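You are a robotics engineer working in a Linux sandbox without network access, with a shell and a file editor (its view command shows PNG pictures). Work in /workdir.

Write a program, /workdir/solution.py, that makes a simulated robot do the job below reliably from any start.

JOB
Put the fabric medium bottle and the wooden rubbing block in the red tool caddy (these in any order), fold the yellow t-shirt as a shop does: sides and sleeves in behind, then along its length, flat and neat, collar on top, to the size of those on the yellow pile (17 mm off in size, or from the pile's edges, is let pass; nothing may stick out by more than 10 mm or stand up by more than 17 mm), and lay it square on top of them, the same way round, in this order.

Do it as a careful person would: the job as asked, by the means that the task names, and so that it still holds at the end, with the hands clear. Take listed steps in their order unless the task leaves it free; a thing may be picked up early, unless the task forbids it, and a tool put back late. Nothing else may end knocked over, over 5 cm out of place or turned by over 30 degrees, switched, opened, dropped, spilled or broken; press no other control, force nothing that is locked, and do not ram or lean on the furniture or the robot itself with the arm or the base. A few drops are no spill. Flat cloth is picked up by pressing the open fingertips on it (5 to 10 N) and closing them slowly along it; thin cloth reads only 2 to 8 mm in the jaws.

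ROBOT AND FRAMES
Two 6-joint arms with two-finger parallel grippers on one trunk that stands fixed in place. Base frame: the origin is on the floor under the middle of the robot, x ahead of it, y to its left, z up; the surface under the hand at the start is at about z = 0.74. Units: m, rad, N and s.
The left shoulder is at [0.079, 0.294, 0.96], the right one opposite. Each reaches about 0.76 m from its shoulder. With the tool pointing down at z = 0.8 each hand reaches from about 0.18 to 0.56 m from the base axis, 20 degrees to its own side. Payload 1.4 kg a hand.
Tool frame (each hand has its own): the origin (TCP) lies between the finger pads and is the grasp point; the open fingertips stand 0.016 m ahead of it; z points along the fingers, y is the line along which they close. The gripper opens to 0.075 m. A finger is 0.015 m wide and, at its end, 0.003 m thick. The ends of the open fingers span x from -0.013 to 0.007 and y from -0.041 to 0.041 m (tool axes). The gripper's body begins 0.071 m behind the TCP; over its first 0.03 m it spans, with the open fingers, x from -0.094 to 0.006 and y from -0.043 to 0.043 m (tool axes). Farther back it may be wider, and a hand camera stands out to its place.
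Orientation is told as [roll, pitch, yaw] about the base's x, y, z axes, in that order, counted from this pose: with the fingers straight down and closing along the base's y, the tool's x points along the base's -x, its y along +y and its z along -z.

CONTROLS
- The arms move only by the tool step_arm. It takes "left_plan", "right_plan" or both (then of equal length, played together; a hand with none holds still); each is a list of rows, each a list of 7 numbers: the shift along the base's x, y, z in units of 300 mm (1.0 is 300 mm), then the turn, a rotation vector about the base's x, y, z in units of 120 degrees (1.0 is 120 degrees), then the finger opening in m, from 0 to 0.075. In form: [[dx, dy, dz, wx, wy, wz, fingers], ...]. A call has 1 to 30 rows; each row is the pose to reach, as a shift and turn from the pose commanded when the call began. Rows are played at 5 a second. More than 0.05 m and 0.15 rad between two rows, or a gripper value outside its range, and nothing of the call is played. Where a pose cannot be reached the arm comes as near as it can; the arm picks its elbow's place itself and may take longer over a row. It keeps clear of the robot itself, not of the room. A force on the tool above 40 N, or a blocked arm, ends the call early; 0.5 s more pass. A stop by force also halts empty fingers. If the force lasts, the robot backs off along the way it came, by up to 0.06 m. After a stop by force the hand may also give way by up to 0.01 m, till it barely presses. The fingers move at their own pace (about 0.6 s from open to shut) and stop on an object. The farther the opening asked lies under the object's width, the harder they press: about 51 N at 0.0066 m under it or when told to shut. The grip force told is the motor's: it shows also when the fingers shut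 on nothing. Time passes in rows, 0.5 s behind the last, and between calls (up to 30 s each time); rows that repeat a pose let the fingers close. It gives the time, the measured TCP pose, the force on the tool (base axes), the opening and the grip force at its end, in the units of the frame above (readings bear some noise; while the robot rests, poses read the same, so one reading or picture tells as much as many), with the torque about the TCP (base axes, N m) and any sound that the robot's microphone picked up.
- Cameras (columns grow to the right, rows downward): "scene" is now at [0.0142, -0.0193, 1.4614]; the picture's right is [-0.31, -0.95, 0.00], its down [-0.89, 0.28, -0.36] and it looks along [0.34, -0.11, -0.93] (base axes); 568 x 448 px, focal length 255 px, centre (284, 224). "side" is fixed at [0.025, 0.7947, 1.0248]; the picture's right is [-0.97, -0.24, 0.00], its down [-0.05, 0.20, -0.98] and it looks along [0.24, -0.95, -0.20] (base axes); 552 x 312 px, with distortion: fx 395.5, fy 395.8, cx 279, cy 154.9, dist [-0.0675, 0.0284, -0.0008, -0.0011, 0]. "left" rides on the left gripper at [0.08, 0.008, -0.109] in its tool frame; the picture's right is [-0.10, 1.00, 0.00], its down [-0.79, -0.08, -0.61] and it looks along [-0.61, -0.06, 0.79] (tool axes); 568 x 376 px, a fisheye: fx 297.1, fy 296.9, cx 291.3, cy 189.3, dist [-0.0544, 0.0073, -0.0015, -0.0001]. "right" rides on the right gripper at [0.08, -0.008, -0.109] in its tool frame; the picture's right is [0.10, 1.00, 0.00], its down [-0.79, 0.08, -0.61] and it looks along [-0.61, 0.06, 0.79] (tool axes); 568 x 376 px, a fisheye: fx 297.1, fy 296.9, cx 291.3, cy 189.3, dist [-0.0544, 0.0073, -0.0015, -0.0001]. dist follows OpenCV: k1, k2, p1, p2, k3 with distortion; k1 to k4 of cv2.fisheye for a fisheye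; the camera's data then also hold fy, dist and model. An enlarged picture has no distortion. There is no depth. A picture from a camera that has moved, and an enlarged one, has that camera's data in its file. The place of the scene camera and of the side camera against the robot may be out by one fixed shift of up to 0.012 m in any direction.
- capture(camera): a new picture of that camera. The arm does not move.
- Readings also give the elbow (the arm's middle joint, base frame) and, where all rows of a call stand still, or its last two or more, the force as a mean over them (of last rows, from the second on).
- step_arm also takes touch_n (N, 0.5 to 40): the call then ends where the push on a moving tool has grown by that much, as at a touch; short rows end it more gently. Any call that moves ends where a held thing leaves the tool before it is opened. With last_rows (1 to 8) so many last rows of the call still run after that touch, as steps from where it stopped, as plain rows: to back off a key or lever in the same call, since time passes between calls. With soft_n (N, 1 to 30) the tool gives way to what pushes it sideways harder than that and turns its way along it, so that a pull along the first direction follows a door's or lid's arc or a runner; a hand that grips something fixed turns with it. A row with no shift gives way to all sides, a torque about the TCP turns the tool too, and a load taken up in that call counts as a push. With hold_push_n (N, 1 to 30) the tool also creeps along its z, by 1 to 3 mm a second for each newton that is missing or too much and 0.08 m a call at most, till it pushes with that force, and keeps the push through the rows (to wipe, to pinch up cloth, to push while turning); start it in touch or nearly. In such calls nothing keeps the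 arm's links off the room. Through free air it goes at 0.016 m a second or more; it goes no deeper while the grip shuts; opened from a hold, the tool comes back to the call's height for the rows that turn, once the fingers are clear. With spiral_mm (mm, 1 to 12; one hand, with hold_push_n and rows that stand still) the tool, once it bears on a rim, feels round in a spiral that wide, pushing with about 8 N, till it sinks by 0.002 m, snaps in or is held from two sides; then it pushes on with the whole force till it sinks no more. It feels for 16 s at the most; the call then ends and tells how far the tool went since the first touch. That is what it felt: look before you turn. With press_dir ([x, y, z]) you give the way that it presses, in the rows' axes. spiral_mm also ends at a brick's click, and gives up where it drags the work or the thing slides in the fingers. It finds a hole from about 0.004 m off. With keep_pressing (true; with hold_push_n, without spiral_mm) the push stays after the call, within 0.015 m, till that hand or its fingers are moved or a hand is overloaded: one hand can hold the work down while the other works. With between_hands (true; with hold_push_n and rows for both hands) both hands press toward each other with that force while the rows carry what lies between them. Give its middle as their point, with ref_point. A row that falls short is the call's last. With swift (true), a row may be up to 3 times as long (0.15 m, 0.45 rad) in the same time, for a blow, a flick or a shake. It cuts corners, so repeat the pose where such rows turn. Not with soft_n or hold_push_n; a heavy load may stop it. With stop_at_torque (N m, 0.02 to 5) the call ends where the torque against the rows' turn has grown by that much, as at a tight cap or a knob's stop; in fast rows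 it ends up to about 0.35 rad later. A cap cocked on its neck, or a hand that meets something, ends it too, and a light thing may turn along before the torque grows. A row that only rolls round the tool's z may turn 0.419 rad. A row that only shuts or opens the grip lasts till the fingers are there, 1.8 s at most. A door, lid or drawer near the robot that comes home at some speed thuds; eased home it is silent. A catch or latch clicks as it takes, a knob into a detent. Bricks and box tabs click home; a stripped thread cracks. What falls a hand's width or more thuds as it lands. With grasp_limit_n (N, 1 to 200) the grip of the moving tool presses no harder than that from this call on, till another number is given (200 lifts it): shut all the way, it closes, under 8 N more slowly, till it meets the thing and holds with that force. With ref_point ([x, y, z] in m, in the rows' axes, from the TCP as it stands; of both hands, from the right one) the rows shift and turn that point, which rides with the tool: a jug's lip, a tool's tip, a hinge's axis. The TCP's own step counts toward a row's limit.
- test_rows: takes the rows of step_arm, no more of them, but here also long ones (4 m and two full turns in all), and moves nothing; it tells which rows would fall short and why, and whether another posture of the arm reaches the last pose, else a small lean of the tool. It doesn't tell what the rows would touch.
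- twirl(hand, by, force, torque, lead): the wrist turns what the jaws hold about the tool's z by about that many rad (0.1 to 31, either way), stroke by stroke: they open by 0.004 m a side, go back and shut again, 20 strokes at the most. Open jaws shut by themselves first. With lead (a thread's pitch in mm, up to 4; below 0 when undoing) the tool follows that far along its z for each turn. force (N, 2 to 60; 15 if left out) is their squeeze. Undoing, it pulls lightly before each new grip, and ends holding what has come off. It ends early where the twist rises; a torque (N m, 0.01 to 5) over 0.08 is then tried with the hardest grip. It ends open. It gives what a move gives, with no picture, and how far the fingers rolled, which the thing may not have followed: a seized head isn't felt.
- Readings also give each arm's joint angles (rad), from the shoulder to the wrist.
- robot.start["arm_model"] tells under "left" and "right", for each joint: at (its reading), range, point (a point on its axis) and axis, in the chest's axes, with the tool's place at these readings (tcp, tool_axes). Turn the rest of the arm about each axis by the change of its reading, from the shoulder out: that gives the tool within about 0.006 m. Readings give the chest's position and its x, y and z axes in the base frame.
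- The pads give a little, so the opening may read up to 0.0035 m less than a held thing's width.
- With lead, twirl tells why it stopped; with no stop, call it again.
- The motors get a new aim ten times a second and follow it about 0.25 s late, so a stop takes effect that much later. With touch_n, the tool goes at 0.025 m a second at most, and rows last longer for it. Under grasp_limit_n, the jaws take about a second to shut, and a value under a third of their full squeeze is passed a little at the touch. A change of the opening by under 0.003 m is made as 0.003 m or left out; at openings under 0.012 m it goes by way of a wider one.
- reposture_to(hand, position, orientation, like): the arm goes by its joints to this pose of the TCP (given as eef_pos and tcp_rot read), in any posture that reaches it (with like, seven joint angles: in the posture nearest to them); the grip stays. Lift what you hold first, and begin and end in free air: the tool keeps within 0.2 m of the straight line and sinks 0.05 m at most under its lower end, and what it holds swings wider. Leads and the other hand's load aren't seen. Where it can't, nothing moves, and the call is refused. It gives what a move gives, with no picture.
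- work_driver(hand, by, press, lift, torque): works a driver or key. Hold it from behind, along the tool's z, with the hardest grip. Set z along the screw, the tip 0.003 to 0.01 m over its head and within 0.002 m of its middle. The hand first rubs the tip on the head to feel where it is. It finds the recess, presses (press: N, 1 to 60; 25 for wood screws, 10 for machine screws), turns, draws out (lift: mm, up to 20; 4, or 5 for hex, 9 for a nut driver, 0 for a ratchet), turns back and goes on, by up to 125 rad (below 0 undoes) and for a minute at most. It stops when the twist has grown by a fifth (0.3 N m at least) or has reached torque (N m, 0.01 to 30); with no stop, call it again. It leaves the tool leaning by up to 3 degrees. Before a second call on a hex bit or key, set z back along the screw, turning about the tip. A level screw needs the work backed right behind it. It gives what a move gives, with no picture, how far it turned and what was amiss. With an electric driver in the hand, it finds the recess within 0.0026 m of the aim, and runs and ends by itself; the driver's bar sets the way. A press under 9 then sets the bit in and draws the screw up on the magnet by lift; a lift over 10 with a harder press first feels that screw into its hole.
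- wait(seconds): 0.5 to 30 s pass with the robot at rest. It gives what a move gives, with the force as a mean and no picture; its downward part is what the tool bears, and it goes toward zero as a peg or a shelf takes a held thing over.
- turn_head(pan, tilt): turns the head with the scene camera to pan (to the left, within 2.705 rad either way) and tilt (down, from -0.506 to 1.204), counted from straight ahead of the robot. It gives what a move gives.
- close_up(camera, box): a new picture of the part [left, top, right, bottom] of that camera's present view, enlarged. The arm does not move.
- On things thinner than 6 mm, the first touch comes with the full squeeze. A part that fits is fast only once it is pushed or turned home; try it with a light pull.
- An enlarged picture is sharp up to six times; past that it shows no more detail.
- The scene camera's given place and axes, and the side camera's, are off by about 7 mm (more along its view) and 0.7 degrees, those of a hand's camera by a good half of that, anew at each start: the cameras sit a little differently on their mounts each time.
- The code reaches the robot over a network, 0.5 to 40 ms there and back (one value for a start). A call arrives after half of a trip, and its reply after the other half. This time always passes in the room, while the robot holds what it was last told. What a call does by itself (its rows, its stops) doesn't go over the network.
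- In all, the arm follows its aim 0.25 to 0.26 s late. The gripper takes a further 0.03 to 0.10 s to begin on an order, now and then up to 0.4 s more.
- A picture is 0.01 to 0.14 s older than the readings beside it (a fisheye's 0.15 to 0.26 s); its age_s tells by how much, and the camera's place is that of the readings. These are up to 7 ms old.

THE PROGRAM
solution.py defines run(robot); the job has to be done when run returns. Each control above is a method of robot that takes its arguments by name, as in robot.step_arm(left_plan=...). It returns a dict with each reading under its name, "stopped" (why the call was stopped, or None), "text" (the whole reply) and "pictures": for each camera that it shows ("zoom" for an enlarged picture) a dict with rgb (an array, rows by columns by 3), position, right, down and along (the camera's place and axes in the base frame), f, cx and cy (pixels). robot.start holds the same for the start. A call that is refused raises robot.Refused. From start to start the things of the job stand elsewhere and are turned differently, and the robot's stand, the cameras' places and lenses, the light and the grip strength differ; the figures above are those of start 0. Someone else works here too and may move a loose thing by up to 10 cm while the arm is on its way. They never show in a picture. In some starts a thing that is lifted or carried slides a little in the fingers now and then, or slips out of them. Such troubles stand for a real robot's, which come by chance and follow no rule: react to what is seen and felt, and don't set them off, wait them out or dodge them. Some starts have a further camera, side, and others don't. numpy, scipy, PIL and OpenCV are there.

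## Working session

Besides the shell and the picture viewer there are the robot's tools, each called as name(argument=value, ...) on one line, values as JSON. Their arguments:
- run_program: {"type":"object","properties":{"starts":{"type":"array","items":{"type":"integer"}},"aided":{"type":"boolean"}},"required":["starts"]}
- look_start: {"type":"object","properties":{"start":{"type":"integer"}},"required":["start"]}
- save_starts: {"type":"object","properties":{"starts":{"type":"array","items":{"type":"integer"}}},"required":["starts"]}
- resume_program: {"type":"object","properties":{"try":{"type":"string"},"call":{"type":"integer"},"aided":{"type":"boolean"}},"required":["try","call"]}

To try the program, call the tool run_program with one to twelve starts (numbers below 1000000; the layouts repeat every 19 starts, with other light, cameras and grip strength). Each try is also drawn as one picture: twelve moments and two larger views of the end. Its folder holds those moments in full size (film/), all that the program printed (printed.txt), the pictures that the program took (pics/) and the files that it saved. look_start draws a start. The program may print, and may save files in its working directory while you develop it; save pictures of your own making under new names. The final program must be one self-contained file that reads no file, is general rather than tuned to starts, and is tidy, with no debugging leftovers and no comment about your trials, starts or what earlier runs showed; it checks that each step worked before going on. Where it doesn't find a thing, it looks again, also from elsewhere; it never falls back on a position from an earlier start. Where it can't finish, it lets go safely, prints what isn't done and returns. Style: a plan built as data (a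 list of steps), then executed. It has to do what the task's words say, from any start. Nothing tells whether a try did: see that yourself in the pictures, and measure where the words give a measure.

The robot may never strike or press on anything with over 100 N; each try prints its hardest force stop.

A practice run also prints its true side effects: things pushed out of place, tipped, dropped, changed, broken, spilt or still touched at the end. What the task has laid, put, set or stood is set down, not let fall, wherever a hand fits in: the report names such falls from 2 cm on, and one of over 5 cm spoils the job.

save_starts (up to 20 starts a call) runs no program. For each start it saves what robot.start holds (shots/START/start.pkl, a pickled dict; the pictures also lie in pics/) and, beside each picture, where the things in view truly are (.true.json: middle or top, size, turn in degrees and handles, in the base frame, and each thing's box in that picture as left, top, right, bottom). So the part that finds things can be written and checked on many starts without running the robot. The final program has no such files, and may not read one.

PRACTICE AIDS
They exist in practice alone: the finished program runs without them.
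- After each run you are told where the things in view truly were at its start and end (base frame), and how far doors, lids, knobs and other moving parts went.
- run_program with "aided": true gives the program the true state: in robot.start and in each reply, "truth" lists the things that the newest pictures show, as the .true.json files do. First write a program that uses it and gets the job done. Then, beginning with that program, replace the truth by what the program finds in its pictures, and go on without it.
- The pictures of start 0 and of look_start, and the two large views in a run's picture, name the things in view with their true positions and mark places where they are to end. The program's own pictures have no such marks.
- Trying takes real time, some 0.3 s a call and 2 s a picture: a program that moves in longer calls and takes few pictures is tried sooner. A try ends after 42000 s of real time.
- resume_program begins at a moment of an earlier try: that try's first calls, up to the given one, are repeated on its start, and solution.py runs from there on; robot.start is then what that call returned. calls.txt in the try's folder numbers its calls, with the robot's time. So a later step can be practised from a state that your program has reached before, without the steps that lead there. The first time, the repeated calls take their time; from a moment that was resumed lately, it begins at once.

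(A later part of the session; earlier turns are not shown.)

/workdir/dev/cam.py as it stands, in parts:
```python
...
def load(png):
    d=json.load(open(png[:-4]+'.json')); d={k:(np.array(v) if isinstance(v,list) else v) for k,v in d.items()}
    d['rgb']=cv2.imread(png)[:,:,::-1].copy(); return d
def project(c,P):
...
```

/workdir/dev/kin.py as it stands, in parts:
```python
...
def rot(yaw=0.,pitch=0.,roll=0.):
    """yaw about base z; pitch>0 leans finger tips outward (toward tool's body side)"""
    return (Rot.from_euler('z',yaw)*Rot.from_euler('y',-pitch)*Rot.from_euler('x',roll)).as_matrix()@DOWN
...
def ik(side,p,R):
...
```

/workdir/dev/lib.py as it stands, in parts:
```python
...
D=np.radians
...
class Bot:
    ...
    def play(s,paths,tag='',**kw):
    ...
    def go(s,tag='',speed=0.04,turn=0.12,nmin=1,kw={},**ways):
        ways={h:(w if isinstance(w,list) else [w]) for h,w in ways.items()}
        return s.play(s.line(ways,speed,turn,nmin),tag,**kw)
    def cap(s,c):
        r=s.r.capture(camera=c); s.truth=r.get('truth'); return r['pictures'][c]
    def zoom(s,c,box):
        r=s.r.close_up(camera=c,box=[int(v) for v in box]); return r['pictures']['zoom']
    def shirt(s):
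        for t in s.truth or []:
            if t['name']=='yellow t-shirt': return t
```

run_program(starts=[0,1,2,3,4,5,6,7,8,9], aided=true)

```text
start 0: the program ran to its end; ended at 5 s after 6 calls; force stops 0; side effects: none; picture: runs/005_start0/film.png
truly, at the start (base frame, m): fabric medium bottle middle [0.211, 0.114, 0.79], turned -95.0 degrees; tool caddy top [0.348, 0.245, 0.744], turned -90.0 degrees; wooden rubbing block middle [0.313, 0.108, 0.757], turned -74.0 degrees; yellow t-shirt middle [0.424, -0.14, 0.742], its own corners (two of the hem, then the upper outer ends) [[0.193, 0.027, 0.742], [0.193, -0.306, 0.742], [0.539, -0.392, 0.743], [0.539, 0.112, 0.743]], the middle of its top edge [0.627, -0.14, 0.742], 100% lying open; red tool caddy middle [0.348, 0.245, 0.76], turned -90.0 degrees
truly, at the end (base frame, m): fabric medium bottle middle [0.211, 0.114, 0.79], turned -95.0 degrees; tool caddy top [0.348, 0.245, 0.744], turned -90.0 degrees; wooden rubbing block middle [0.313, 0.108, 0.757], turned -74.0 degrees; yellow t-shirt middle [0.424, -0.14, 0.742], its own corners (two of the hem, then the upper outer ends) [[0.193, 0.027, 0.742], [0.193, -0.306, 0.742], [0.539, -0.392, 0.743], [0.539, 0.112, 0.743]], the middle of its top edge [0.627, -0.14, 0.742], 100% lying open; red tool caddy middle [0.348, 0.245, 0.76], turned -90.0 degrees; folded yellow t-shirt middle [0.338, -0.506, 0.771], turned -80.0 degrees; folded yellow t-shirt middle [0.349, -0.494, 0.75], turned -83.0 degrees
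go t=3.2 rt=7 left p=[0.3785 0.419  1.1177] err=[-1.5 -1.  -2.3] rerr=[-0.4  0.7  0.6] F=[3.6, 1.0, 4.7] w=0.0751 g=0.0 stop=None
go t=3.2 rt=7 right p=[ 0.3985 -0.3619  1.1688] err=[-1.5 -1.9 -1.2] rerr=[ 0.2  0.7 -0.7] F=[3.6, -0.1, 3.5] w=0.0751 g=0.0 stop=None
1798532071.161179 1798532087.6018527

start 1: the program ran to its end; ended at 4 s after 6 calls; force stops 0; side effects: none; picture: runs/005_start1/film.png
truly, at the start (base frame, m): fabric medium bottle middle [0.267, 0.031, 0.79], turned -107.0 degrees; tool caddy top [0.398, 0.195, 0.744], turned -90.0 degrees; wooden rubbing block middle [0.437, 0.059, 0.757], turned -46.0 degrees; yellow t-shirt middle [0.474, -0.19, 0.742], its own corners (two of the hem, then the upper outer ends) [[0.243, -0.023, 0.742], [0.243, -0.356, 0.742], [0.589, -0.442, 0.743], [0.589, 0.062, 0.743]], the middle of its top edge [0.677, -0.19, 0.742], 100% lying open; red tool caddy middle [0.398, 0.195, 0.76], turned -90.0 degrees
truly, at the end (base frame, m): fabric medium bottle middle [0.267, 0.031, 0.79], turned -107.0 degrees; tool caddy top [0.398, 0.195, 0.744], turned -90.0 degrees; wooden rubbing block middle [0.437, 0.059, 0.757], turned -46.0 degrees; yellow t-shirt middle [0.474, -0.19, 0.742], its own corners (two of the hem, then the upper outer ends) [[0.243, -0.023, 0.742], [0.243, -0.356, 0.742], [0.589, -0.442, 0.743], [0.589, 0.062, 0.743]], the middle of its top edge [0.677, -0.19, 0.742], 100% lying open; red tool caddy middle [0.398, 0.195, 0.76], turned -90.0 degrees; flank fin middle [0.578, 0.624, 0.771], turned -90.0 degrees; title plaque middle [0.518, 0.675, 0.767], turned -90.0 degrees
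go t=2.6 rt=6 left p=[0.3754 0.4215 1.1151] err=[-4.6  1.5 -4.9] rerr=[-0.4  1.7  1.5] F=[2.3, 1.1, 2.6] w=0.0751 g=0.1 stop=None
go t=2.6 rt=6 right p=[ 0.3954 -0.3621  1.1636] err=[-4.6 -2.1 -6.4] rerr=[ 0.5  1.7 -1.7] F=[2.4, 0.4, 4.0] w=0.0751 g=0.1 stop=None
1798532100.1114442 1798532112.586685

start 2: the program ran to its end; ended at 5 s after 6 calls; force stops 0; side effects: none; picture: runs/005_start2/film.png
truly, at the start (base frame, m): fabric medium bottle middle [0.3, -0.044, 0.79], turned -109.0 degrees; tool caddy top [0.448, 0.095, 0.744], turned -90.0 degrees; wooden rubbing block middle [0.458, -0.025, 0.757], turned -112.0 degrees; yellow t-shirt middle [0.524, -0.29, 0.742], its own corners (two of the hem, then the upper outer ends) [[0.293, -0.123, 0.742], [0.293, -0.456, 0.742], [0.639, -0.542, 0.743], [0.639, -0.038, 0.743]], the middle of its top edge [0.727, -0.29, 0.742], 100% lying open; red tool caddy middle [0.448, 0.095, 0.76], turned -90.0 degrees
truly, at the end (base frame, m): fabric medium bottle middle [0.3, -0.044, 0.79], turned -109.0 degrees; tool caddy top [0.448, 0.095, 0.744], turned -90.0 degrees; wooden rubbing block middle [0.458, -0.025, 0.757], turned -112.0 degrees; yellow t-shirt middle [0.524, -0.29, 0.742], its own corners (two of the hem, then the upper outer ends) [[0.293, -0.123, 0.742], [0.293, -0.456, 0.742], [0.639, -0.542, 0.743], [0.639, -0.038, 0.743]], the middle of its top edge [0.727, -0.29, 0.742], 100% lying open; title plaque middle [0.568, 0.575, 0.767], turned -90.0 degrees; flank fin middle [0.628, 0.524, 0.771], turned -90.0 degrees
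go t=3.0 rt=6 left p=[0.378  0.4227 1.1165] err=[-2.   2.7 -3.5] rerr=[-0.4  1.   1. ] F=[3.4, 0.1, 3.1] w=0.075 g=0.1 stop=None
go t=3.0 rt=6 right p=[ 0.3992 -0.362   1.166 ] err=[-0.8 -2.  -4. ] rerr=[ 0.7  0.8 -0.7] F=[0.8, 1.0, 1.8] w=0.075 g=0.0 stop=None
1798532101.8141682 1798532118.7447007

start 3: the program ran to its end; ended at 4 s after 6 calls; force stops 0; side effects: none; picture: runs/005_start3/film.png
truly, at the start (base frame, m): fabric medium bottle middle [0.197, 0.044, 0.79], turned -120.0 degrees; tool caddy top [0.348, 0.195, 0.744], turned -90.0 degrees; wooden rubbing block middle [0.294, 0.024, 0.757], turned -115.0 degrees; yellow t-shirt middle [0.424, -0.19, 0.742], its own corners (two of the hem, then the upper outer ends) [[0.193, -0.023, 0.742], [0.193, -0.356, 0.742], [0.539, -0.442, 0.743], [0.539, 0.062, 0.743]], the middle of its top edge [0.627, -0.19, 0.742], 100% lying open; red tool caddy middle [0.348, 0.195, 0.76], turned -90.0 degrees; folded yellow t-shirt middle [0.321, -0.572, 0.771], turned -76.0 degrees; folded yellow t-shirt middle [0.331, -0.559, 0.75], turned -78.0 degrees
truly, at the end (base frame, m): fabric medium bottle middle [0.197, 0.044, 0.79], turned -120.0 degrees; tool caddy top [0.348, 0.195, 0.744], turned -90.0 degrees; wooden rubbing block middle [0.294, 0.024, 0.757], turned -115.0 degrees; yellow t-shirt middle [0.424, -0.19, 0.742], its own corners (two of the hem, then the upper outer ends) [[0.193, -0.023, 0.742], [0.193, -0.356, 0.742], [0.539, -0.442, 0.743], [0.539, 0.062, 0.743]], the middle of its top edge [0.627, -0.19, 0.742], 100% lying open; red tool caddy middle [0.348, 0.195, 0.76], turned -90.0 degrees; flank fin middle [0.528, 0.624, 0.771], turned -90.0 degrees;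 title plaque middle [0.468, 0.675, 0.767], turned -90.0 degrees; winder middle [0.588, 0.63, 0.774], turned -90.0 degrees
go t=2.7 rt=6 left p=[0.3756 0.4209 1.1165] err=[-4.4  0.9 -3.5] rerr=[-0.4  1.3  1. ] F=[2.3, -0.3, 2.4] w=0.0749 g=0.1 stop=None
go t=2.7 rt=6 right p=[ 0.3975 -0.3613  1.1654] err=[-2.5 -1.3 -4.6] rerr=[ 0.2  1.2 -1.2] F=[2.5, 0.3, 3.8] w=0.0749 g=0.0 stop=None
1798532071.2034438 1798532084.0138674

start 4: the program ran to its end; ended at 4 s after 6 calls; force stops 0; side effects: none; picture: runs/005_start4/film.png
truly, at the start (base frame, m): fabric medium bottle middle [0.442, 0.109, 0.79], turned -67.0 degrees; tool caddy top [0.498, 0.245, 0.744], turned -90.0 degrees; wooden rubbing block middle [0.563, 0.14, 0.757], turned -83.0 degrees; yellow t-shirt middle [0.574, -0.14, 0.742], its own corners (two of the hem, then the upper outer ends) [[0.343, 0.027, 0.742], [0.343, -0.306, 0.742], [0.689, -0.392, 0.743], [0.689, 0.113, 0.743]], the middle of its top edge [0.777, -0.14, 0.742], 100% lying open; red tool caddy middle [0.498, 0.245, 0.76], turned -90.0 degrees
truly, at the end (base frame, m): fabric medium bottle middle [0.442, 0.109, 0.79], turned -67.0 degrees; tool caddy top [0.498, 0.245, 0.744], turned -90.0 degrees; wooden rubbing block middle [0.563, 0.14, 0.757], turned -83.0 degrees; yellow t-shirt middle [0.574, -0.14, 0.742], its own corners (two of the hem, then the upper outer ends) [[0.343, 0.027, 0.742], [0.343, -0.306, 0.742], [0.689, -0.392, 0.743], [0.689, 0.113, 0.743]], the middle of its top edge [0.777, -0.14, 0.742], 100% lying open; red tool caddy middle [0.498, 0.245, 0.76], turned -90.0 degrees; folded yellow t-shirt middle [0.444, -0.469, 0.771], turned -92.0 degrees; folded yellow t-shirt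 middle [0.454, -0.468, 0.75], turned -94.0 degrees
go t=2.8 rt=7 left p=[0.3768 0.4197 1.1155] err=[-3.2 -0.3 -4.5] rerr=[-0.5  1.7  1. ] F=[3.5, -0.5, 3.5] w=0.075 g=0.2 stop=None
go t=2.8 rt=7 right p=[ 0.3954 -0.3613  1.1637] err=[-4.6 -1.3 -6.3] rerr=[ 0.4  1.7 -1.8] F=[-1.9, 1.3, -0.8] w=0.075 g=0.1 stop=None
1798532071.0122273 1798532088.7038817

start 5: the program ran to its end; ended at 4 s after 6 calls; force stops 0; side effects: none; picture: runs/005_start5/film.png
truly, at the start (base frame, m): fabric medium bottle middle [0.242, 0.024, 0.79], turned -107.0 degrees; tool caddy top [0.348, 0.195, 0.744], turned -90.0 degrees; wooden rubbing block middle [0.387, 0.066, 0.757], turned -49.0 degrees; yellow t-shirt middle [0.424, -0.19, 0.742], its own corners (two of the hem, then the upper outer ends) [[0.193, -0.023, 0.742], [0.193, -0.356, 0.742], [0.539, -0.442, 0.743], [0.539, 0.062, 0.743]], the middle of its top edge [0.627, -0.19, 0.742], 100% lying open; red tool caddy middle [0.348, 0.195, 0.76], turned -90.0 degrees; folded yellow t-shirt middle [0.379, -0.571, 0.771], turned -94.0 degrees; folded yellow t-shirt middle [0.389, -0.572, 0.75], turned -97.0 degrees
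truly, at the end (base frame, m): fabric medium bottle middle [0.242, 0.024, 0.79], turned -107.0 degrees; tool caddy top [0.348, 0.195, 0.744], turned -90.0 degrees; wooden rubbing block middle [0.387, 0.066, 0.757], turned -49.0 degrees; yellow t-shirt middle [0.424, -0.19, 0.742], its own corners (two of the hem, then the upper outer ends) [[0.193, -0.023, 0.742], [0.193, -0.356, 0.742], [0.539, -0.442, 0.743], [0.539, 0.062, 0.743]], the middle of its top edge [0.627, -0.19, 0.742], 100% lying open; red tool caddy middle [0.348, 0.195, 0.76], turned -90.0 degrees; flank fin middle [0.528, 0.624, 0.771], turned -90.0 degrees; title plaque middle [0.468, 0.675, 0.767], turned -90.0 degrees; winder middle [0.588, 0.63, 0.774], turned -90.0 degrees
go t=2.6 rt=6 left p=[0.3741 0.421  1.1151] err=[-5.9  1.  -4.9] rerr=[-0.5  1.7  1.5] F=[1.6, 1.2, 2.4] w=0.075 g=0.1 stop=None
go t=2.6 rt=6 right p=[ 0.3964 -0.3628  1.1636] err=[-3.6 -2.8 -6.4] rerr=[ 0.4  1.8 -1.2] F=[3.0, 0.1, 3.7] w=0.075 g=0.0 stop=None
1798532069.6977859 1798532086.6943364

start 6: the program ran to its end; ended at 4 s after 6 calls; force stops 0; side effects: none; picture: runs/005_start6/film.png
truly, at the start (base frame, m): fabric medium bottle middle [0.325, 0.129, 0.79], turned -53.0 degrees; tool caddy top [0.398, 0.245, 0.744], turned -90.0 degrees; wooden rubbing block middle [0.465, 0.129, 0.757], turned -59.0 degrees; yellow t-shirt middle [0.474, -0.14, 0.742], its own corners (two of the hem, then the upper outer ends) [[0.243, 0.027, 0.742], [0.243, -0.306, 0.742], [0.589, -0.392, 0.743], [0.589, 0.113, 0.743]], the middle of its top edge [0.677, -0.14, 0.742], 100% lying open; red tool caddy middle [0.398, 0.245, 0.76], turned -90.0 degrees
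truly, at the end (base frame, m): fabric medium bottle middle [0.325, 0.129, 0.79], turned -53.0 degrees; tool caddy top [0.398, 0.245, 0.744], turned -90.0 degrees; wooden rubbing block middle [0.465, 0.129, 0.757], turned -59.0 degrees; yellow t-shirt middle [0.474, -0.14, 0.742], its own corners (two of the hem, then the upper outer ends) [[0.243, 0.027, 0.742], [0.243, -0.306, 0.742], [0.589, -0.392, 0.743], [0.589, 0.113, 0.743]], the middle of its top edge [0.677, -0.14, 0.742], 100% lying open; red tool caddy middle [0.398, 0.245, 0.76], turned -90.0 degrees; folded yellow t-shirt middle [0.395, -0.537, 0.771], turned -95.0 degrees; folded yellow t-shirt middle [0.405, -0.538, 0.75], turned -98.0 degrees
go t=2.6 rt=6 left p=[0.3756 0.4198 1.1161] err=[-4.4 -0.2 -3.9] rerr=[-0.7  1.8  1. ] F=[3.1, 0.6, 3.0] w=0.075 g=0.1 stop=None
go t=2.6 rt=6 right p=[ 0.3945 -0.3619  1.1631] err=[-5.5 -1.9 -6.9] rerr=[ 0.5  1.9 -1.5] F=[1.0, -0.1, 1.8] w=0.075 g=0.1 stop=None
1798532100.135837 1798532112.1985402

start 7: the program ran to its end; ended at 4 s after 6 calls; force stops 0; side effects: none; picture: runs/005_start7/film.png
truly, at the start (base frame, m): fabric medium bottle middle [0.397, 0.075, 0.79], turned -88.0 degrees; tool caddy top [0.448, 0.195, 0.744], turned -90.0 degrees; wooden rubbing block middle [0.487, 0.021, 0.757], turned -52.0 degrees; yellow t-shirt middle [0.524, -0.19, 0.742], its own corners (two of the hem, then the upper outer ends) [[0.293, -0.023, 0.742], [0.293, -0.356, 0.742], [0.639, -0.442, 0.743], [0.639, 0.062, 0.743]], the middle of its top edge [0.727, -0.19, 0.742], 100% lying open; red tool caddy middle [0.448, 0.195, 0.76], turned -90.0 degrees
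truly, at the end (base frame, m): fabric medium bottle middle [0.397, 0.075, 0.79], turned -88.0 degrees; tool caddy top [0.448, 0.195, 0.744], turned -90.0 degrees; wooden rubbing block middle [0.487, 0.021, 0.757], turned -52.0 degrees; yellow t-shirt middle [0.524, -0.19, 0.742], its own corners (two of the hem, then the upper outer ends) [[0.293, -0.023, 0.742], [0.293, -0.356, 0.742], [0.639, -0.442, 0.743], [0.639, 0.062, 0.743]], the middle of its top edge [0.727, -0.19, 0.742], 100% lying open; red tool caddy middle [0.448, 0.195, 0.76], turned -90.0 degrees
go t=2.6 rt=6 left p=[0.3762 0.4223 1.1159] err=[-3.8  2.3 -4.1] rerr=[-0.4  1.6  1.6] F=[2.9, 0.4, 1.9] w=0.075 g=0.0 stop=None
go t=2.6 rt=6 right p=[ 0.3963 -0.3617  1.1649] err=[-3.7 -1.7 -5.1] rerr=[ 0.6  2.  -1.6] F=[1.6, 0.4, 3.1] w=0.075 g=0.0 stop=None
1798532071.2613683 1798532083.9527948

start 8: the program ran to its end; ended at 4 s after 6 calls; force stops 0; side effects: none; picture: runs/005_start8/film.png
truly, at the start (base frame, m): fabric medium bottle middle [0.376, 0.038, 0.79], turned -61.0 degrees; tool caddy top [0.448, 0.145, 0.744], turned -90.0 degrees; wooden rubbing block middle [0.529, 0.032, 0.757], turned -89.0 degrees; yellow t-shirt middle [0.524, -0.24, 0.742], its own corners (two of the hem, then the upper outer ends) [[0.293, -0.073, 0.742], [0.293, -0.406, 0.742], [0.639, -0.492, 0.743], [0.639, 0.012, 0.743]], the middle of its top edge [0.727, -0.24, 0.742], 100% lying open; red tool caddy middle [0.448, 0.145, 0.76], turned -90.0 degrees
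truly, at the end (base frame, m): fabric medium bottle middle [0.376, 0.038, 0.79], turned -61.0 degrees; tool caddy top [0.448, 0.145, 0.744], turned -90.0 degrees; wooden rubbing block middle [0.529, 0.032, 0.757], turned -89.0 degrees; yellow t-shirt middle [0.524, -0.24, 0.742], its own corners (two of the hem, then the upper outer ends) [[0.293, -0.073, 0.742], [0.293, -0.406, 0.742], [0.639, -0.492, 0.743], [0.639, 0.012, 0.743]], the middle of its top edge [0.727, -0.24, 0.742], 100% lying open
go t=2.6 rt=6 left p=[0.3745 0.4213 1.1161] err=[-5.5  1.3 -3.9] rerr=[-0.8  1.6  1.8] F=[0.9, -0.2, 0.5] w=0.075 g=0.1 stop=None
go t=2.6 rt=6 right p=[ 0.3962 -0.3613  1.163 ] err=[-3.8 -1.3 -7. ] rerr=[ 0.4  1.8 -1.1] F=[1.8, -0.4, 3.7] w=0.075 g=0.2 stop=None
1798532071.274656 1798532083.912553

start 9: the program ran to its end; ended at 4 s after 6 calls; force stops 0; side effects: none; picture: runs/005_start9/film.png
truly, at the start (base frame, m): fabric medium bottle middle [0.438, 0.046, 0.79], turned -65.0 degrees; tool caddy top [0.498, 0.195, 0.744], turned -90.0 degrees; wooden rubbing block middle [0.526, 0.044, 0.757], turned -95.0 degrees; yellow t-shirt middle [0.574, -0.19, 0.742], its own corners (two of the hem, then the upper outer ends) [[0.343, -0.023, 0.742], [0.343, -0.356, 0.742], [0.689, -0.442, 0.743], [0.689, 0.063, 0.743]], the middle of its top edge [0.777, -0.19, 0.742], 100% lying open; red tool caddy middle [0.498, 0.195, 0.76], turned -90.0 degrees
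truly, at the end (base frame, m): fabric medium bottle middle [0.438, 0.046, 0.79], turned -65.0 degrees; tool caddy top [0.498, 0.195, 0.744], turned -90.0 degrees; wooden rubbing block middle [0.526, 0.044, 0.757], turned -95.0 degrees; yellow t-shirt middle [0.574, -0.19, 0.742], its own corners (two of the hem, then the upper outer ends) [[0.343, -0.023, 0.742], [0.343, -0.356, 0.742], [0.689, -0.442, 0.743], [0.689, 0.063, 0.743]], the middle of its top edge [0.777, -0.19, 0.742], 100% lying open; red tool caddy middle [0.498, 0.195, 0.76], turned -90.0 degrees
go t=2.7 rt=6 left p=[0.3791 0.4214 1.1146] err=[-0.9  1.4 -5.4] rerr=[-0.4  1.3  1.2] F=[2.3, 0.2, 1.9] w=0.075 g=0.0 stop=None
go t=2.7 rt=6 right p=[ 0.3942 -0.3599  1.166 ] err=[-5.8  0.1 -4. ] rerr=[ 0.3  1.5 -1.2] F=[2.1, 0.5, 4.0] w=0.075 g=0.0 stop=None
1798532100.2929378 1798532114.783043
```

```bash
cd /workdir; python3 -c "
import cv2,numpy as np,glob,json
rows=[]
for i in (0,2,4):
    fs=[f for f in sorted(glob.glob(f'runs/005_start{i}/pics/*.png')) if '000_' not in f]
    rows.append(np.hstack([cv2.resize(cv2.imread(f),(426,336),interpolation=cv2.INTER_AREA) for f in fs]))
cv2.imwrite('dev/t.png',np.vstack(rows))
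for i in range(10):
    T=json.load(open(f'runs/005_start{i}/truth.json'))
    sh=[t for t in T if t['name']=='yellow t-shirt'][0]
    print(i,sh['own_corners'][0][0],sh['centre'][1],[(t['centre'],t['yaw']) for t in T if 'folded' in t['name']])
"
```

```text
0 0.193 -0.14 [([0.338, -0.506, 0.771], -80.0), ([0.349, -0.494, 0.75], -83.0)]
1 0.243 -0.19 []
2 0.293 -0.29 []
3 0.193 -0.19 []
4 0.343 -0.14 [([0.444, -0.469, 0.771], -92.0), ([0.454, -0.468, 0.75], -94.0)]
5 0.193 -0.19 []
6 0.243 -0.14 [([0.395, -0.537, 0.771], -95.0), ([0.405, -0.538, 0.75], -98.0)]
7 0.293 -0.19 []
8 0.293 -0.24 []
9 0.343 -0.19 []
```

View /workdir/dev/t.png

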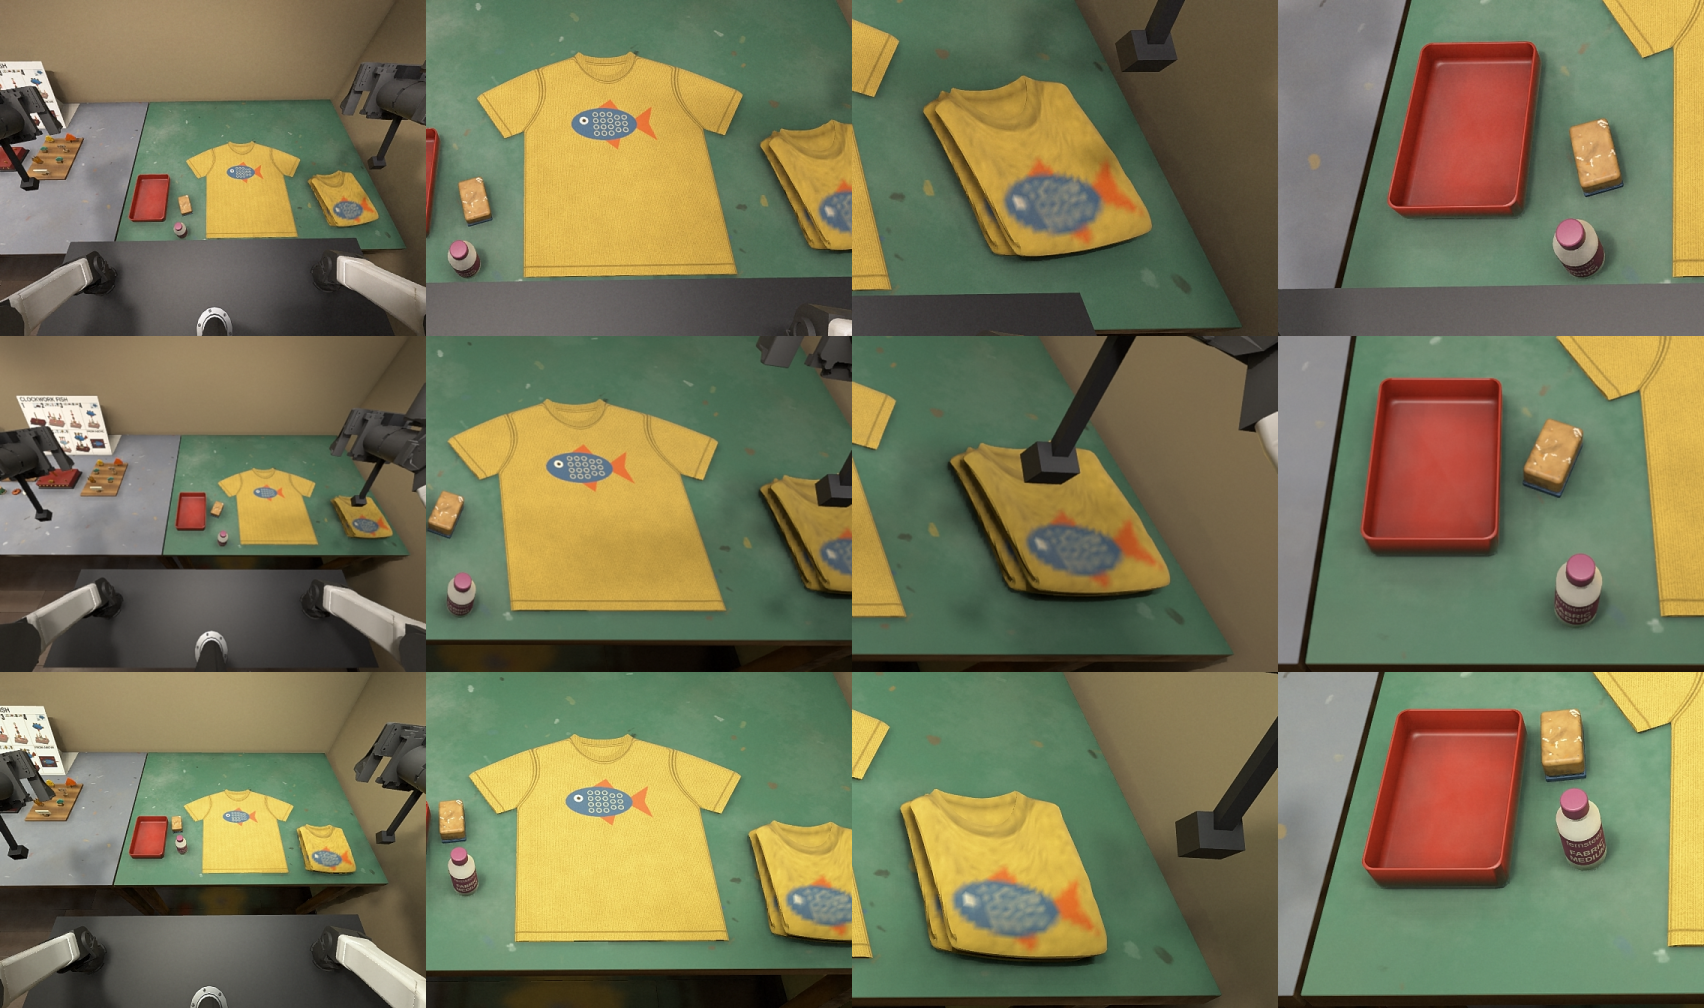

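```bash
cd /workdir
cat >> dev/lib.py <<'E'

import os,re,builtins
from cam import project
LOG=open('log.txt','a',buffering=1)
def print(*a): builtins.print(*a,file=LOG)
START=int(re.findall(r'start(\d+)',os.getcwd())[0]) if 'start' in os.getcwd() else -1
TZ=0.74
def lean(yaw,az=0.,tilt=0.):
    return Rot.from_rotvec(np.array([np.sin(az),-np.cos(az),0])*tilt).as_matrix()@rot(yaw)
def tip(p,R,w=None):
    return (np.array(p,float)-R@np.array([-0.003,0,0.016]),R,w)
def base_az(h,p): return np.arctan2(p[1]-(0.3 if h=='left' else -0.3),p[0]-0.06)
def reach(h,p,yaw,margin=0.015,tmin=0):
    az=base_az(h,p)
    for t in range(tmin,60,1):
        R=lean(yaw,az,D(t)); q,s,m=ik(h,tip(p,R)[0],R)
        if s>margin and m>0.06: return R
    print('UNREACHABLE',h,p,yaw); return lean(yaw,az,D(30))
PARK=dict(left=([0.38,0.42,1.12],rot(D(15),D(60)),None),right=([0.40,-0.36,1.20],rot(D(-10),D(75)),None))
def things(b): return {t['name']:t for t in b.truth}
def look(b,box,z=0.76):
    c=b.scene
    uv=project(c,[[x,y,z] for x in box[:2] for y in box[2:]])
    r=b.r.close_up(camera='scene',box=[int(v) for v in list(np.maximum(uv.min(0),0))+list(np.minimum(uv.max(0),[568,448]))])
    b.truth=r.get('truth'); print(b.shirt()); return r['pictures']['zoom']
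def clear_things(b):
    b.go('park',**PARK)
    b.r.turn_head(pan=-0.15,tilt=1.0)
    b.scene=b.cap('scene'); T=things(b)
    cad=np.array(T['red tool caddy']['centre'])
    h='left'
    for name,dst,zg in (('fabric medium bottle',cad[:2]+[0.05,0.022],0.815),('wooden rubbing block',cad[:2]+[-0.035,0.0],0.752)):
        p=np.array(T[name]['centre']); p[2]=zg
        az=base_az(h,p)
        yaw=D(T[name]['yaw']+90) if 'block' in name else az
        R=reach(h,p,yaw)
        up=np.array([0,0,0.11 if 'block' in name else 0.07])
        b.go('over',left=[(p+up+[0,0,0.04],R,0.075),(p+up,R),(p+[0,0,0.01],R)],speed=0.03)
        b.go('grip',left=(None,None,0.0),kw=dict(grasp_limit_n=20))
        Rd=Rot.from_euler('z',(D(-20) if 'bottle' in name else D(0))-yaw).as_matrix()@R
        q=np.r_[dst,zg+0.01+0.004]
        b.go('carry',left=[(p+[0,0,0.075],R),(q+[0,0,0.075],Rd),(q+[0,0,0.02],Rd)],speed=0.03)
        b.go('set',left=(q-[0,0,0.012],Rd),speed=0.006,kw=dict(touch_n=5))
        b.go('open',left=[(None,None,0.058)])
        b.go('up',left=[(q+[0,0,0.13],Rd)])
    b.go('lim',left=(None,None,0.04),kw=dict(grasp_limit_n=200))
def press_down(b,hs,n=6):
    b.go('press',nmin=3,kw=dict(hold_push_n=n,press_dir=[0,0,-1]),**{h:(None,) for h in hs})
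def close(b,hs,n=7,rows=1):
    b.go('close',nmin=rows,kw=dict(hold_push_n=n,press_dir=[0,0,-1]),**{h:(None,None,0.0) for h in hs})
def rz(a): return np.array([[np.cos(a),-np.sin(a)],[np.sin(a),np.cos(a)]])
E
cat > solution.py <<'E'
import sys; sys.path.insert(0,'/workdir/dev')
from lib import *
from lib import print
EXP={4:dict(mode='press',pts=dict(left=(0.03,0.08),right=(0.27,-0.11))),
     23:dict(mode='pinch',pts=dict(left=(0.025,0.08),right=(0.27,-0.12))),
     42:dict(mode='press',pts=dict(right=(0.225,0.0)),w=0.075),
     2:dict(mode='press',pts=dict(left=(0.03,0.10),right=(0.32,-0.15))),
     21:dict(mode='pinch',pts=dict(left=(0.025,0.10),right=(0.32,-0.17))),
     0:dict(mode='press',pts=dict(left=(0.10,0.09),right=(0.32,-0.09))),
}
def run(robot):
    b=Bot(robot); e=EXP[START]
    clear_things(b)
    sh=b.shirt(); x0,yc=sh['own_corners'][0][0],sh['centre'][1]
    C0=np.array([x0+0.225,yc]); C1=np.array([max(x0+0.15,0.42),yc+0.04])
    hs=list(e['pts'])
    y0=dict(left=D(0),right=D(20))
    def at(h,f,z):
        a=-D(90)*f
        C=np.array([C0[0]+(C1[0]-C0[0])*f**2,C0[1]+(C1[1]-C0[1])*min(1,2*f)])
        p=np.r_[C+rz(a)@(np.array(e['pts'][h])-[0.225,0]),z]
        return p,y0[h]+a
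    w=e.get('w',0.0 if e['mode']=='press' else 0.03)
    def pose(h,f,z,w):
        p,yaw=at(h,f,z); return tip(p,reach(h,p,yaw),w)
    if 'left' not in hs: b.go('park',left=PARK['left'])
    b.go('hover',**{h:[pose(h,0,0.85,w),pose(h,0,0.755,w)] for h in hs})
    press_down(b,hs,5)
    N=22
    if e['mode']=='pinch':
        close(b,hs)
        b.play({h:[pose(h,f,0.755,0) for f in np.linspace(0,1,N)] for h in hs},'spin')
        b.go('open',**{h:pose(h,1,0.75,0.03) for h in hs})
    else:
        off={h:b.cmd[h][0]-pose(h,0,0.74,w)[0] for h in hs}
        b.play({h:[(pose(h,f,0.74,w)[0]+off[h],)+pose(h,f,0.74,w)[1:] for f in np.linspace(0,1,N)] for h in hs},'spin',hold_push_n=5,press_dir=[0,0,-1])
    look(b,[x0-0.06,x0+0.5,yc-0.35,yc+0.35])
    b.go('away',**{h:[(b.cmd[h][0]+[0,0,0.1],),PARK[h]] for h in hs},speed=0.049,turn=0.149)
    look(b,[x0-0.06,x0+0.5,yc-0.35,yc+0.35])
E
```

```text
(no output)
```

run_program(starts=[4,23,42,2,21,0], aided=true)

```text
start 4: the program ran to its end; ended at 44 s after 22 calls; force stops 0; side effects: none; picture: runs/006_start4/film.png
truly, at the start (base frame, m): fabric medium bottle middle [0.442, 0.109, 0.79], turned -67.0 degrees; tool caddy top [0.498, 0.245, 0.744], turned -90.0 degrees; wooden rubbing block middle [0.563, 0.14, 0.757], turned -83.0 degrees; yellow t-shirt middle [0.574, -0.14, 0.742], its own corners (two of the hem, then the upper outer ends) [[0.343, 0.027, 0.742], [0.343, -0.306, 0.742], [0.689, -0.392, 0.743], [0.689, 0.113, 0.743]], the middle of its top edge [0.777, -0.14, 0.742], 100% lying open; red tool caddy middle [0.498, 0.245, 0.76], turned -90.0 degrees
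truly, at the end (base frame, m): fabric medium bottle middle [0.453, 0.137, 0.79], turned -41.0 degrees; tool caddy top [0.496, 0.259, 0.744], turned -92.0 degrees; wooden rubbing block middle [0.606, 0.148, 0.757], turned -59.0 degrees; yellow t-shirt middle [0.504, -0.065, 0.745], its own corners (two of the hem, then the upper outer ends) [[0.599, 0.157, 0.783], [0.317, 0.101, 0.742], [0.315, -0.273, 0.742], [0.743, -0.016, 0.742]], the middle of its top edge [0.577, -0.226, 0.742], 86% lying open; red tool caddy middle [0.496, 0.259, 0.76], turned -92.0 degrees

start 23: the program ran to its end; ended at 43 s after 24 calls; force stops 0; side effects: none; picture: runs/006_start23/film.png
truly, at the start (base frame, m): fabric medium bottle middle [0.442, 0.109, 0.79], turned -67.0 degrees; tool caddy top [0.498, 0.245, 0.744], turned -90.0 degrees; wooden rubbing block middle [0.563, 0.14, 0.757], turned -83.0 degrees; yellow t-shirt middle [0.574, -0.14, 0.742], its own corners (two of the hem, then the upper outer ends) [[0.343, 0.027, 0.742], [0.343, -0.306, 0.742], [0.689, -0.392, 0.743], [0.689, 0.112, 0.743]], the middle of its top edge [0.777, -0.14, 0.742], 100% lying open; red tool caddy middle [0.498, 0.245, 0.76], turned -90.0 degrees
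truly, at the end (base frame, m): fabric medium bottle middle [0.452, 0.129, 0.79], turned -46.0 degrees; tool caddy top [0.497, 0.253, 0.744], turned -91.0 degrees; wooden rubbing block middle [0.598, 0.154, 0.757], turned -64.0 degrees; yellow t-shirt middle [0.574, -0.14, 0.742], its own corners (two of the hem, then the upper outer ends) [[0.343, 0.027, 0.742], [0.343, -0.306, 0.742], [0.689, -0.392, 0.742], [0.689, 0.112, 0.743]], the middle of its top edge [0.777, -0.14, 0.742], 100% lying open; red tool caddy middle [0.497, 0.253, 0.76], turned -91.0 degrees; folded yellow t-shirt middle [0.443, -0.469, 0.771], turned -92.0 degrees; folded yellow t-shirt middle [0.453, -0.468, 0.75], turned -94.0 degrees

start 42: the program ran to its end; ended at 45 s after 23 calls; force stops 0; side effects: none; picture: runs/006_start42/film.png
truly, at the start (base frame, m): fabric medium bottle middle [0.442, 0.109, 0.79], turned -67.0 degrees; tool caddy top [0.498, 0.245, 0.744], turned -90.0 degrees; wooden rubbing block middle [0.563, 0.14, 0.757], turned -83.0 degrees; yellow t-shirt middle [0.574, -0.14, 0.742], its own corners (two of the hem, then the upper outer ends) [[0.343, 0.027, 0.742], [0.343, -0.306, 0.742], [0.689, -0.392, 0.743], [0.689, 0.112, 0.743]], the middle of its top edge [0.777, -0.14, 0.742], 100% lying open; red tool caddy middle [0.498, 0.245, 0.76], turned -90.0 degrees; folded yellow t-shirt middle [0.443, -0.469, 0.771], turned -92.0 degrees
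truly, at the end (base frame, m): fabric medium bottle middle [0.444, 0.113, 0.79], turned -68.0 degrees; tool caddy top [0.497, 0.26, 0.744], turned -93.0 degrees; wooden rubbing block middle [0.563, 0.14, 0.757], turned -83.0 degrees; yellow t-shirt middle [0.508, -0.11, 0.748], its own corners (two of the hem, then the upper outer ends) [[0.325, 0.043, 0.742], [0.359, -0.288, 0.743], [0.538, -0.329, 0.742], [0.678, 0.085, 0.742]], the middle of its top edge [0.651, -0.165, 0.755], 76% lying open; red tool caddy middle [0.497, 0.26, 0.76], turned -93.0 degrees

start 2: the program crashed; ended at 4 s after 3 calls; force stops 0; side effects: none; picture: runs/006_start2/film.png
truly, at the start (base frame, m): fabric medium bottle middle [0.3, -0.044, 0.79], turned -109.0 degrees; tool caddy top [0.448, 0.095, 0.744], turned -90.0 degrees; wooden rubbing block middle [0.458, -0.025, 0.757], turned -112.0 degrees; yellow t-shirt middle [0.524, -0.29, 0.742], its own corners (two of the hem, then the upper outer ends) [[0.293, -0.123, 0.742], [0.293, -0.456, 0.742], [0.639, -0.542, 0.743], [0.639, -0.038, 0.743]], the middle of its top edge [0.727, -0.29, 0.742], 100% lying open; red tool caddy middle [0.448, 0.095, 0.76], turned -90.0 degrees
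truly, at the end (base frame, m): fabric medium bottle middle [0.3, -0.044, 0.79], turned -109.0 degrees; tool caddy top [0.448, 0.095, 0.744], turned -90.0 degrees; wooden rubbing block middle [0.458, -0.025, 0.757], turned -112.0 degrees; yellow t-shirt middle [0.524, -0.29, 0.742], its own corners (two of the hem, then the upper outer ends) [[0.293, -0.123, 0.742], [0.293, -0.456, 0.742], [0.639, -0.542, 0.743], [0.639, -0.038, 0.743]], the middle of its top edge [0.727, -0.29, 0.742], 100% lying open; title plaque middle [0.568, 0.575, 0.767], turned -90.0 degrees; flank fin middle [0.628, 0.524, 0.771], turned -90.0 degrees
Traceback (most recent call last):
  File "solution.py", line 13, in run
    clear_things(b)
    ~~~~~~~~~~~~^^^
  File "/workdir/dev/lib.py", line 95, in clear_things
    cad=np.array(T['red tool caddy']['centre'])
                 ~^^^^^^^^^^^^^^^^^^
KeyError: 'red tool caddy'

start 21: the program crashed; ended at 4 s after 3 calls; force stops 0; side effects: none; picture: runs/006_start21/film.png
truly, at the start (base frame, m): fabric medium bottle middle [0.3, -0.044, 0.79], turned -109.0 degrees; tool caddy top [0.448, 0.095, 0.744], turned -90.0 degrees; wooden rubbing block middle [0.458, -0.025, 0.757], turned -112.0 degrees; yellow t-shirt middle [0.524, -0.29, 0.742], its own corners (two of the hem, then the upper outer ends) [[0.293, -0.123, 0.742], [0.293, -0.456, 0.742], [0.639, -0.542, 0.743], [0.639, -0.038, 0.743]], the middle of its top edge [0.727, -0.29, 0.742], 100% lying open; red tool caddy middle [0.448, 0.095, 0.76], turned -90.0 degrees
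truly, at the end (base frame, m): fabric medium bottle middle [0.3, -0.044, 0.79], turned -109.0 degrees; tool caddy top [0.448, 0.095, 0.744], turned -90.0 degrees; wooden rubbing block middle [0.458, -0.025, 0.757], turned -112.0 degrees; yellow t-shirt middle [0.524, -0.29, 0.742], its own corners (two of the hem, then the upper outer ends) [[0.293, -0.123, 0.742], [0.293, -0.456, 0.742], [0.639, -0.542, 0.743], [0.639, -0.038, 0.743]], the middle of its top edge [0.727, -0.29, 0.742], 100% lying open; title plaque middle [0.568, 0.575, 0.767], turned -90.0 degrees; flank fin middle [0.628, 0.524, 0.771], turned -90.0 degrees
Traceback (most recent call last):
  File "solution.py", line 13, in run
    clear_things(b)
    ~~~~~~~~~~~~^^^
  File "/workdir/dev/lib.py", line 95, in clear_things
    cad=np.array(T['red tool caddy']['centre'])
                 ~^^^^^^^^^^^^^^^^^^
KeyError: 'red tool caddy'

start 0: the program ran to its end; ended at 46 s after 22 calls; force stops 0; side effects: none; picture: runs/006_start0/film.png
truly, at the start (base frame, m): fabric medium bottle middle [0.211, 0.114, 0.79], turned -95.0 degrees; tool caddy top [0.348, 0.245, 0.744], turned -90.0 degrees; wooden rubbing block middle [0.313, 0.108, 0.757], turned -74.0 degrees; yellow t-shirt middle [0.424, -0.14, 0.742], its own corners (two of the hem, then the upper outer ends) [[0.193, 0.027, 0.742], [0.193, -0.306, 0.742], [0.539, -0.392, 0.743], [0.539, 0.112, 0.743]], the middle of its top edge [0.627, -0.14, 0.742], 100% lying open; red tool caddy middle [0.348, 0.245, 0.76], turned -90.0 degrees
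truly, at the end (base frame, m): fabric medium bottle middle [0.23, 0.109, 0.79], turned -102.0 degrees; tool caddy top [0.348, 0.245, 0.744], turned -90.0 degrees; wooden rubbing block middle [0.312, 0.248, 0.761], turned -91.0 degrees; yellow t-shirt middle [0.423, -0.103, 0.742], its own corners (two of the hem, then the upper outer ends) [[0.564, 0.142, 0.742], [0.236, 0.09, 0.742], [0.188, -0.248, 0.743], [0.684, -0.173, 0.741]], the middle of its top edge [0.449, -0.3, 0.742], 100% lying open; red tool caddy middle [0.348, 0.245, 0.76], turned -90.0 degrees; folded yellow t-shirt middle [0.338, -0.506, 0.771], turned -80.0 degrees; folded yellow t-shirt middle [0.349, -0.494, 0.75], turned -83.0 degrees
```

```bash
cd /workdir; cat runs/006_start4/log.txt | cut -c1-200; python3 -c "
import cv2,numpy as np,glob,json
rows=[]
for i in (4,23,42,0):
    fs=[f for f in sorted(glob.glob(f'runs/006_start{i}/pics/*zoom.png')) if '000_' not in f]
    rows.append(np.vstack([cv2.resize(cv2.imread(f),(426,336),interpolation=cv2.INTER_AREA) for f in fs]))
cv2.imwrite('dev/t.png',np.hstack(rows))"
```

```text
park t=2.8 rt=6 left p=[0.3768 0.4195 1.116 ] err=[-3.2 -0.5 -4. ] rerr=[-0.5  1.7  0.9] F=[4.0, -0.3, 4.1] w=0.075 g=0.2 stop=None
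park t=2.8 rt=6 right p=[ 0.3963 -0.3614  1.1926] err=[-3.7 -1.4 -7.4] rerr=[ 0.7  1.9 -1.8] F=[-0.5, 1.1, 2.0] w=0.075 g=0.1 stop=None
over t=7.8 rt=19 left p=[0.4376 0.1106 0.829 ] err=[-4.4  1.6  4. ] rerr=[1.  0.7 0.4] F=[-1.0, -0.5, 2.2] w=0.075 g=0.1 stop=None
grip t=11.2 rt=27 left p=[0.4407 0.1074 0.8271] err=[-1.3 -1.6  2.1] rerr=[-0.1  0.3  0.2] F=[-0.7, -0.3, 1.6] w=0.0372 g=14.9 stop=None
carry t=13.3 rt=33 left p=[0.4406 0.1079 0.8804] err=[-107.4 -159.1   31.4] rerr=[-0.1  0.4 -6.4] F=[6.5, -3.4, 1.0] w=0.0103 g=0.0 stop=stopped in row 3 (left hand): the held thing left the tool; the
    ['stopped in row 3 (left hand): the held thing left the tool; the commanded pose is now the measured one']
set t=14.0 rt=34 left p=[0.4424 0.1068 0.8816] err=[-51.9 -80.6  32.9] rerr=[-0.2 -0.2 -3.2] F=[1.9, -1.0, 1.7] w=0.0 g=0.0 stop=stopped in row 1 (left hand): the force on the tool changed by as much 
    ["stopped in row 1 (left hand): the force on the tool changed by as much as was asked; the commanded pose now lies on the row's line, as far along as the tool got"]
open t=15.1 rt=36 left p=[0.4418 0.1075 0.8811] err=[-0.6  0.7 -0.5] rerr=[0.1 0.2 0.1] F=[-7.0, 3.0, -1.9] w=0.0583 g=0.0 stop=None
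up t=16.2 rt=39 left p=[0.5046 0.1733 0.9125] err=[-43.4 -93.7 -46.5] rerr=[-1.2 -4.1 -2.8] F=[-10.1, 2.7, -3.4] w=0.0583 g=0.1 stop=None
    ['left hand out of reach, approached as far as the arm can: row 3 (row 3: joint 4 at its end (1 is at the shoulder); short by 0.012 m and 0.0 rad)']
over t=17.6 rt=42 left p=[0.516  0.1687 0.9108] err=[-47.   28.7 148.8] rerr=[  4.8   3.  -25. ] F=[2.2, -0.8, -0.9] w=0.0642 g=0.0 stop=None
    ['left hand out of reach, approached as far as the arm can: row 2 (row 2: joint 4 at its end (1 is at the shoulder); short by 0.015 m and 0.105 rad)']
grip t=22.2 rt=52 left p=[0.521  0.1668 0.9121] err=[ 5.  -1.9  1.3] rerr=[-0.6 -1.1  0.4] F=[-14.9, 3.3, -5.6] w=0.0 g=21.0 stop=None
carry t=24.9 rt=58 left p=[0.4423 0.2503 0.7906] err=[-20.7   5.3   4.6] rerr=[-0.3  5.8  0.9] F=[-0.7, 0.3, 2.6] w=0.0 g=20.7 stop=None
set t=27.1 rt=63 left p=[0.4434 0.25   0.7606] err=[-19.6   5.    6.6] rerr=[-0.2  5.2  0.7] F=[7.0, -0.9, 2.0] w=0.0 g=21.1 stop=stopped in row 6 (left hand): the force on the tool changed by as much
    ["stopped in row 6 (left hand): the force on the tool changed by as much as was asked; the commanded pose now lies on the row's line, as far along as the tool got"]
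open t=28.2 rt=66 left p=[0.4434 0.2431 0.7634] err=[ 0.  -6.9  2.8] rerr=[-2.3  0.2  0. ] F=[-6.3, -1.1, 4.5] w=0.058 g=0.1 stop=None
up t=29.5 rt=70 left p=[0.4705 0.2426 0.8947] err=[ 7.5 -2.4 -1.3] rerr=[-1.  -1.5 -0.1] F=[0.5, 1.0, -2.4] w=0.0581 g=0.1 stop=None
lim t=30.4 rt=72 left p=[0.4657 0.2433 0.8956] err=[ 2.7 -1.7 -0.4] rerr=[-0.6 -0.3 -0.1] F=[2.2, 0.1, -1.8] w=0.0403 g=0.0 stop=None
hover t=34.1 rt=81 left p=[ 0.3688 -0.0593  0.772 ] err=[-1.2  0.7  1. ] rerr=[-0.7  0.  -0.9] F=[-8.5, 7.6, 1.2] w=0.0 g=40.4 stop=None
hover t=34.1 rt=81 right p=[ 0.6043 -0.2524  0.7705] err=[-1.3 -1.   1. ] rerr=[-0.6  0.6 -1.3] F=[-1.4, 0.3, 2.2] w=0.0 g=38.0 stop=None
press t=35.2 rt=97 left p=[ 0.3692 -0.0599  0.7668] err=[-0.8  0.1 -4.2] rerr=[-0.8 -0.1 -0.9] F=[-1.0, 0.9, 2.7] w=0.0 g=40.4 stop=None
press t=35.2 rt=97 right p=[ 0.603  -0.2522  0.7617] err=[-2.6 -0.8 -7.8] rerr=[-0.7  0.7 -1.3] F=[1.8, -0.2, 2.0] w=0.0 g=38.0 stop=None
spin t=40.5 rt=239 left p=[0.5598 0.1065 0.76  ] err=[-9.6  7.3 -6.3] rerr=[1.1 2.1 2.5] F=[-10.2, 4.7, 9.9] w=0.0 g=41.0 stop=None
spin t=40.5 rt=239 right p=[ 0.3898 -0.1406  0.7532] err=[ 10.5   2.3 -10. ] rerr=[ 0.7 -2.1  1.3] F=[4.3, -1.3, 8.1] w=0.0 g=38.0 stop=None
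{'name': 'yellow t-shirt', 'centre': [0.501, -0.066, 0.744], 'corners': [[0.301, 0.084, 0.742], [0.305, -0.269, 0.743], [0.632, -0.211, 0.742], [0.743, -0.003, 0.743]], 'top_z': 0.768, 'own_corners': 
away t=44.2 rt=278 left p=[0.3927 0.4156 1.1143] err=[12.7 -4.4 -5.7] rerr=[ 4.8 -1.2  0.7] F=[0.6, -0.2, -3.5] w=0.0 g=41.0 stop=None
away t=44.2 rt=278 right p=[ 0.3882 -0.3652  1.1881] err=[-11.8  -5.2 -11.9] rerr=[ 1.6  1.  -4.7] F=[0.6, 1.2, -1.5] w=0.0 g=37.8 stop=None
{'name': 'yellow t-shirt', 'centre': [0.504, -0.065, 0.745], 'corners': [[0.317, 0.101, 0.742], [0.304, -0.267, 0.743], [0.632, -0.211, 0.742], [0.599, 0.157, 0.783]], 'top_z': 0.791, 'own_corners': [
```

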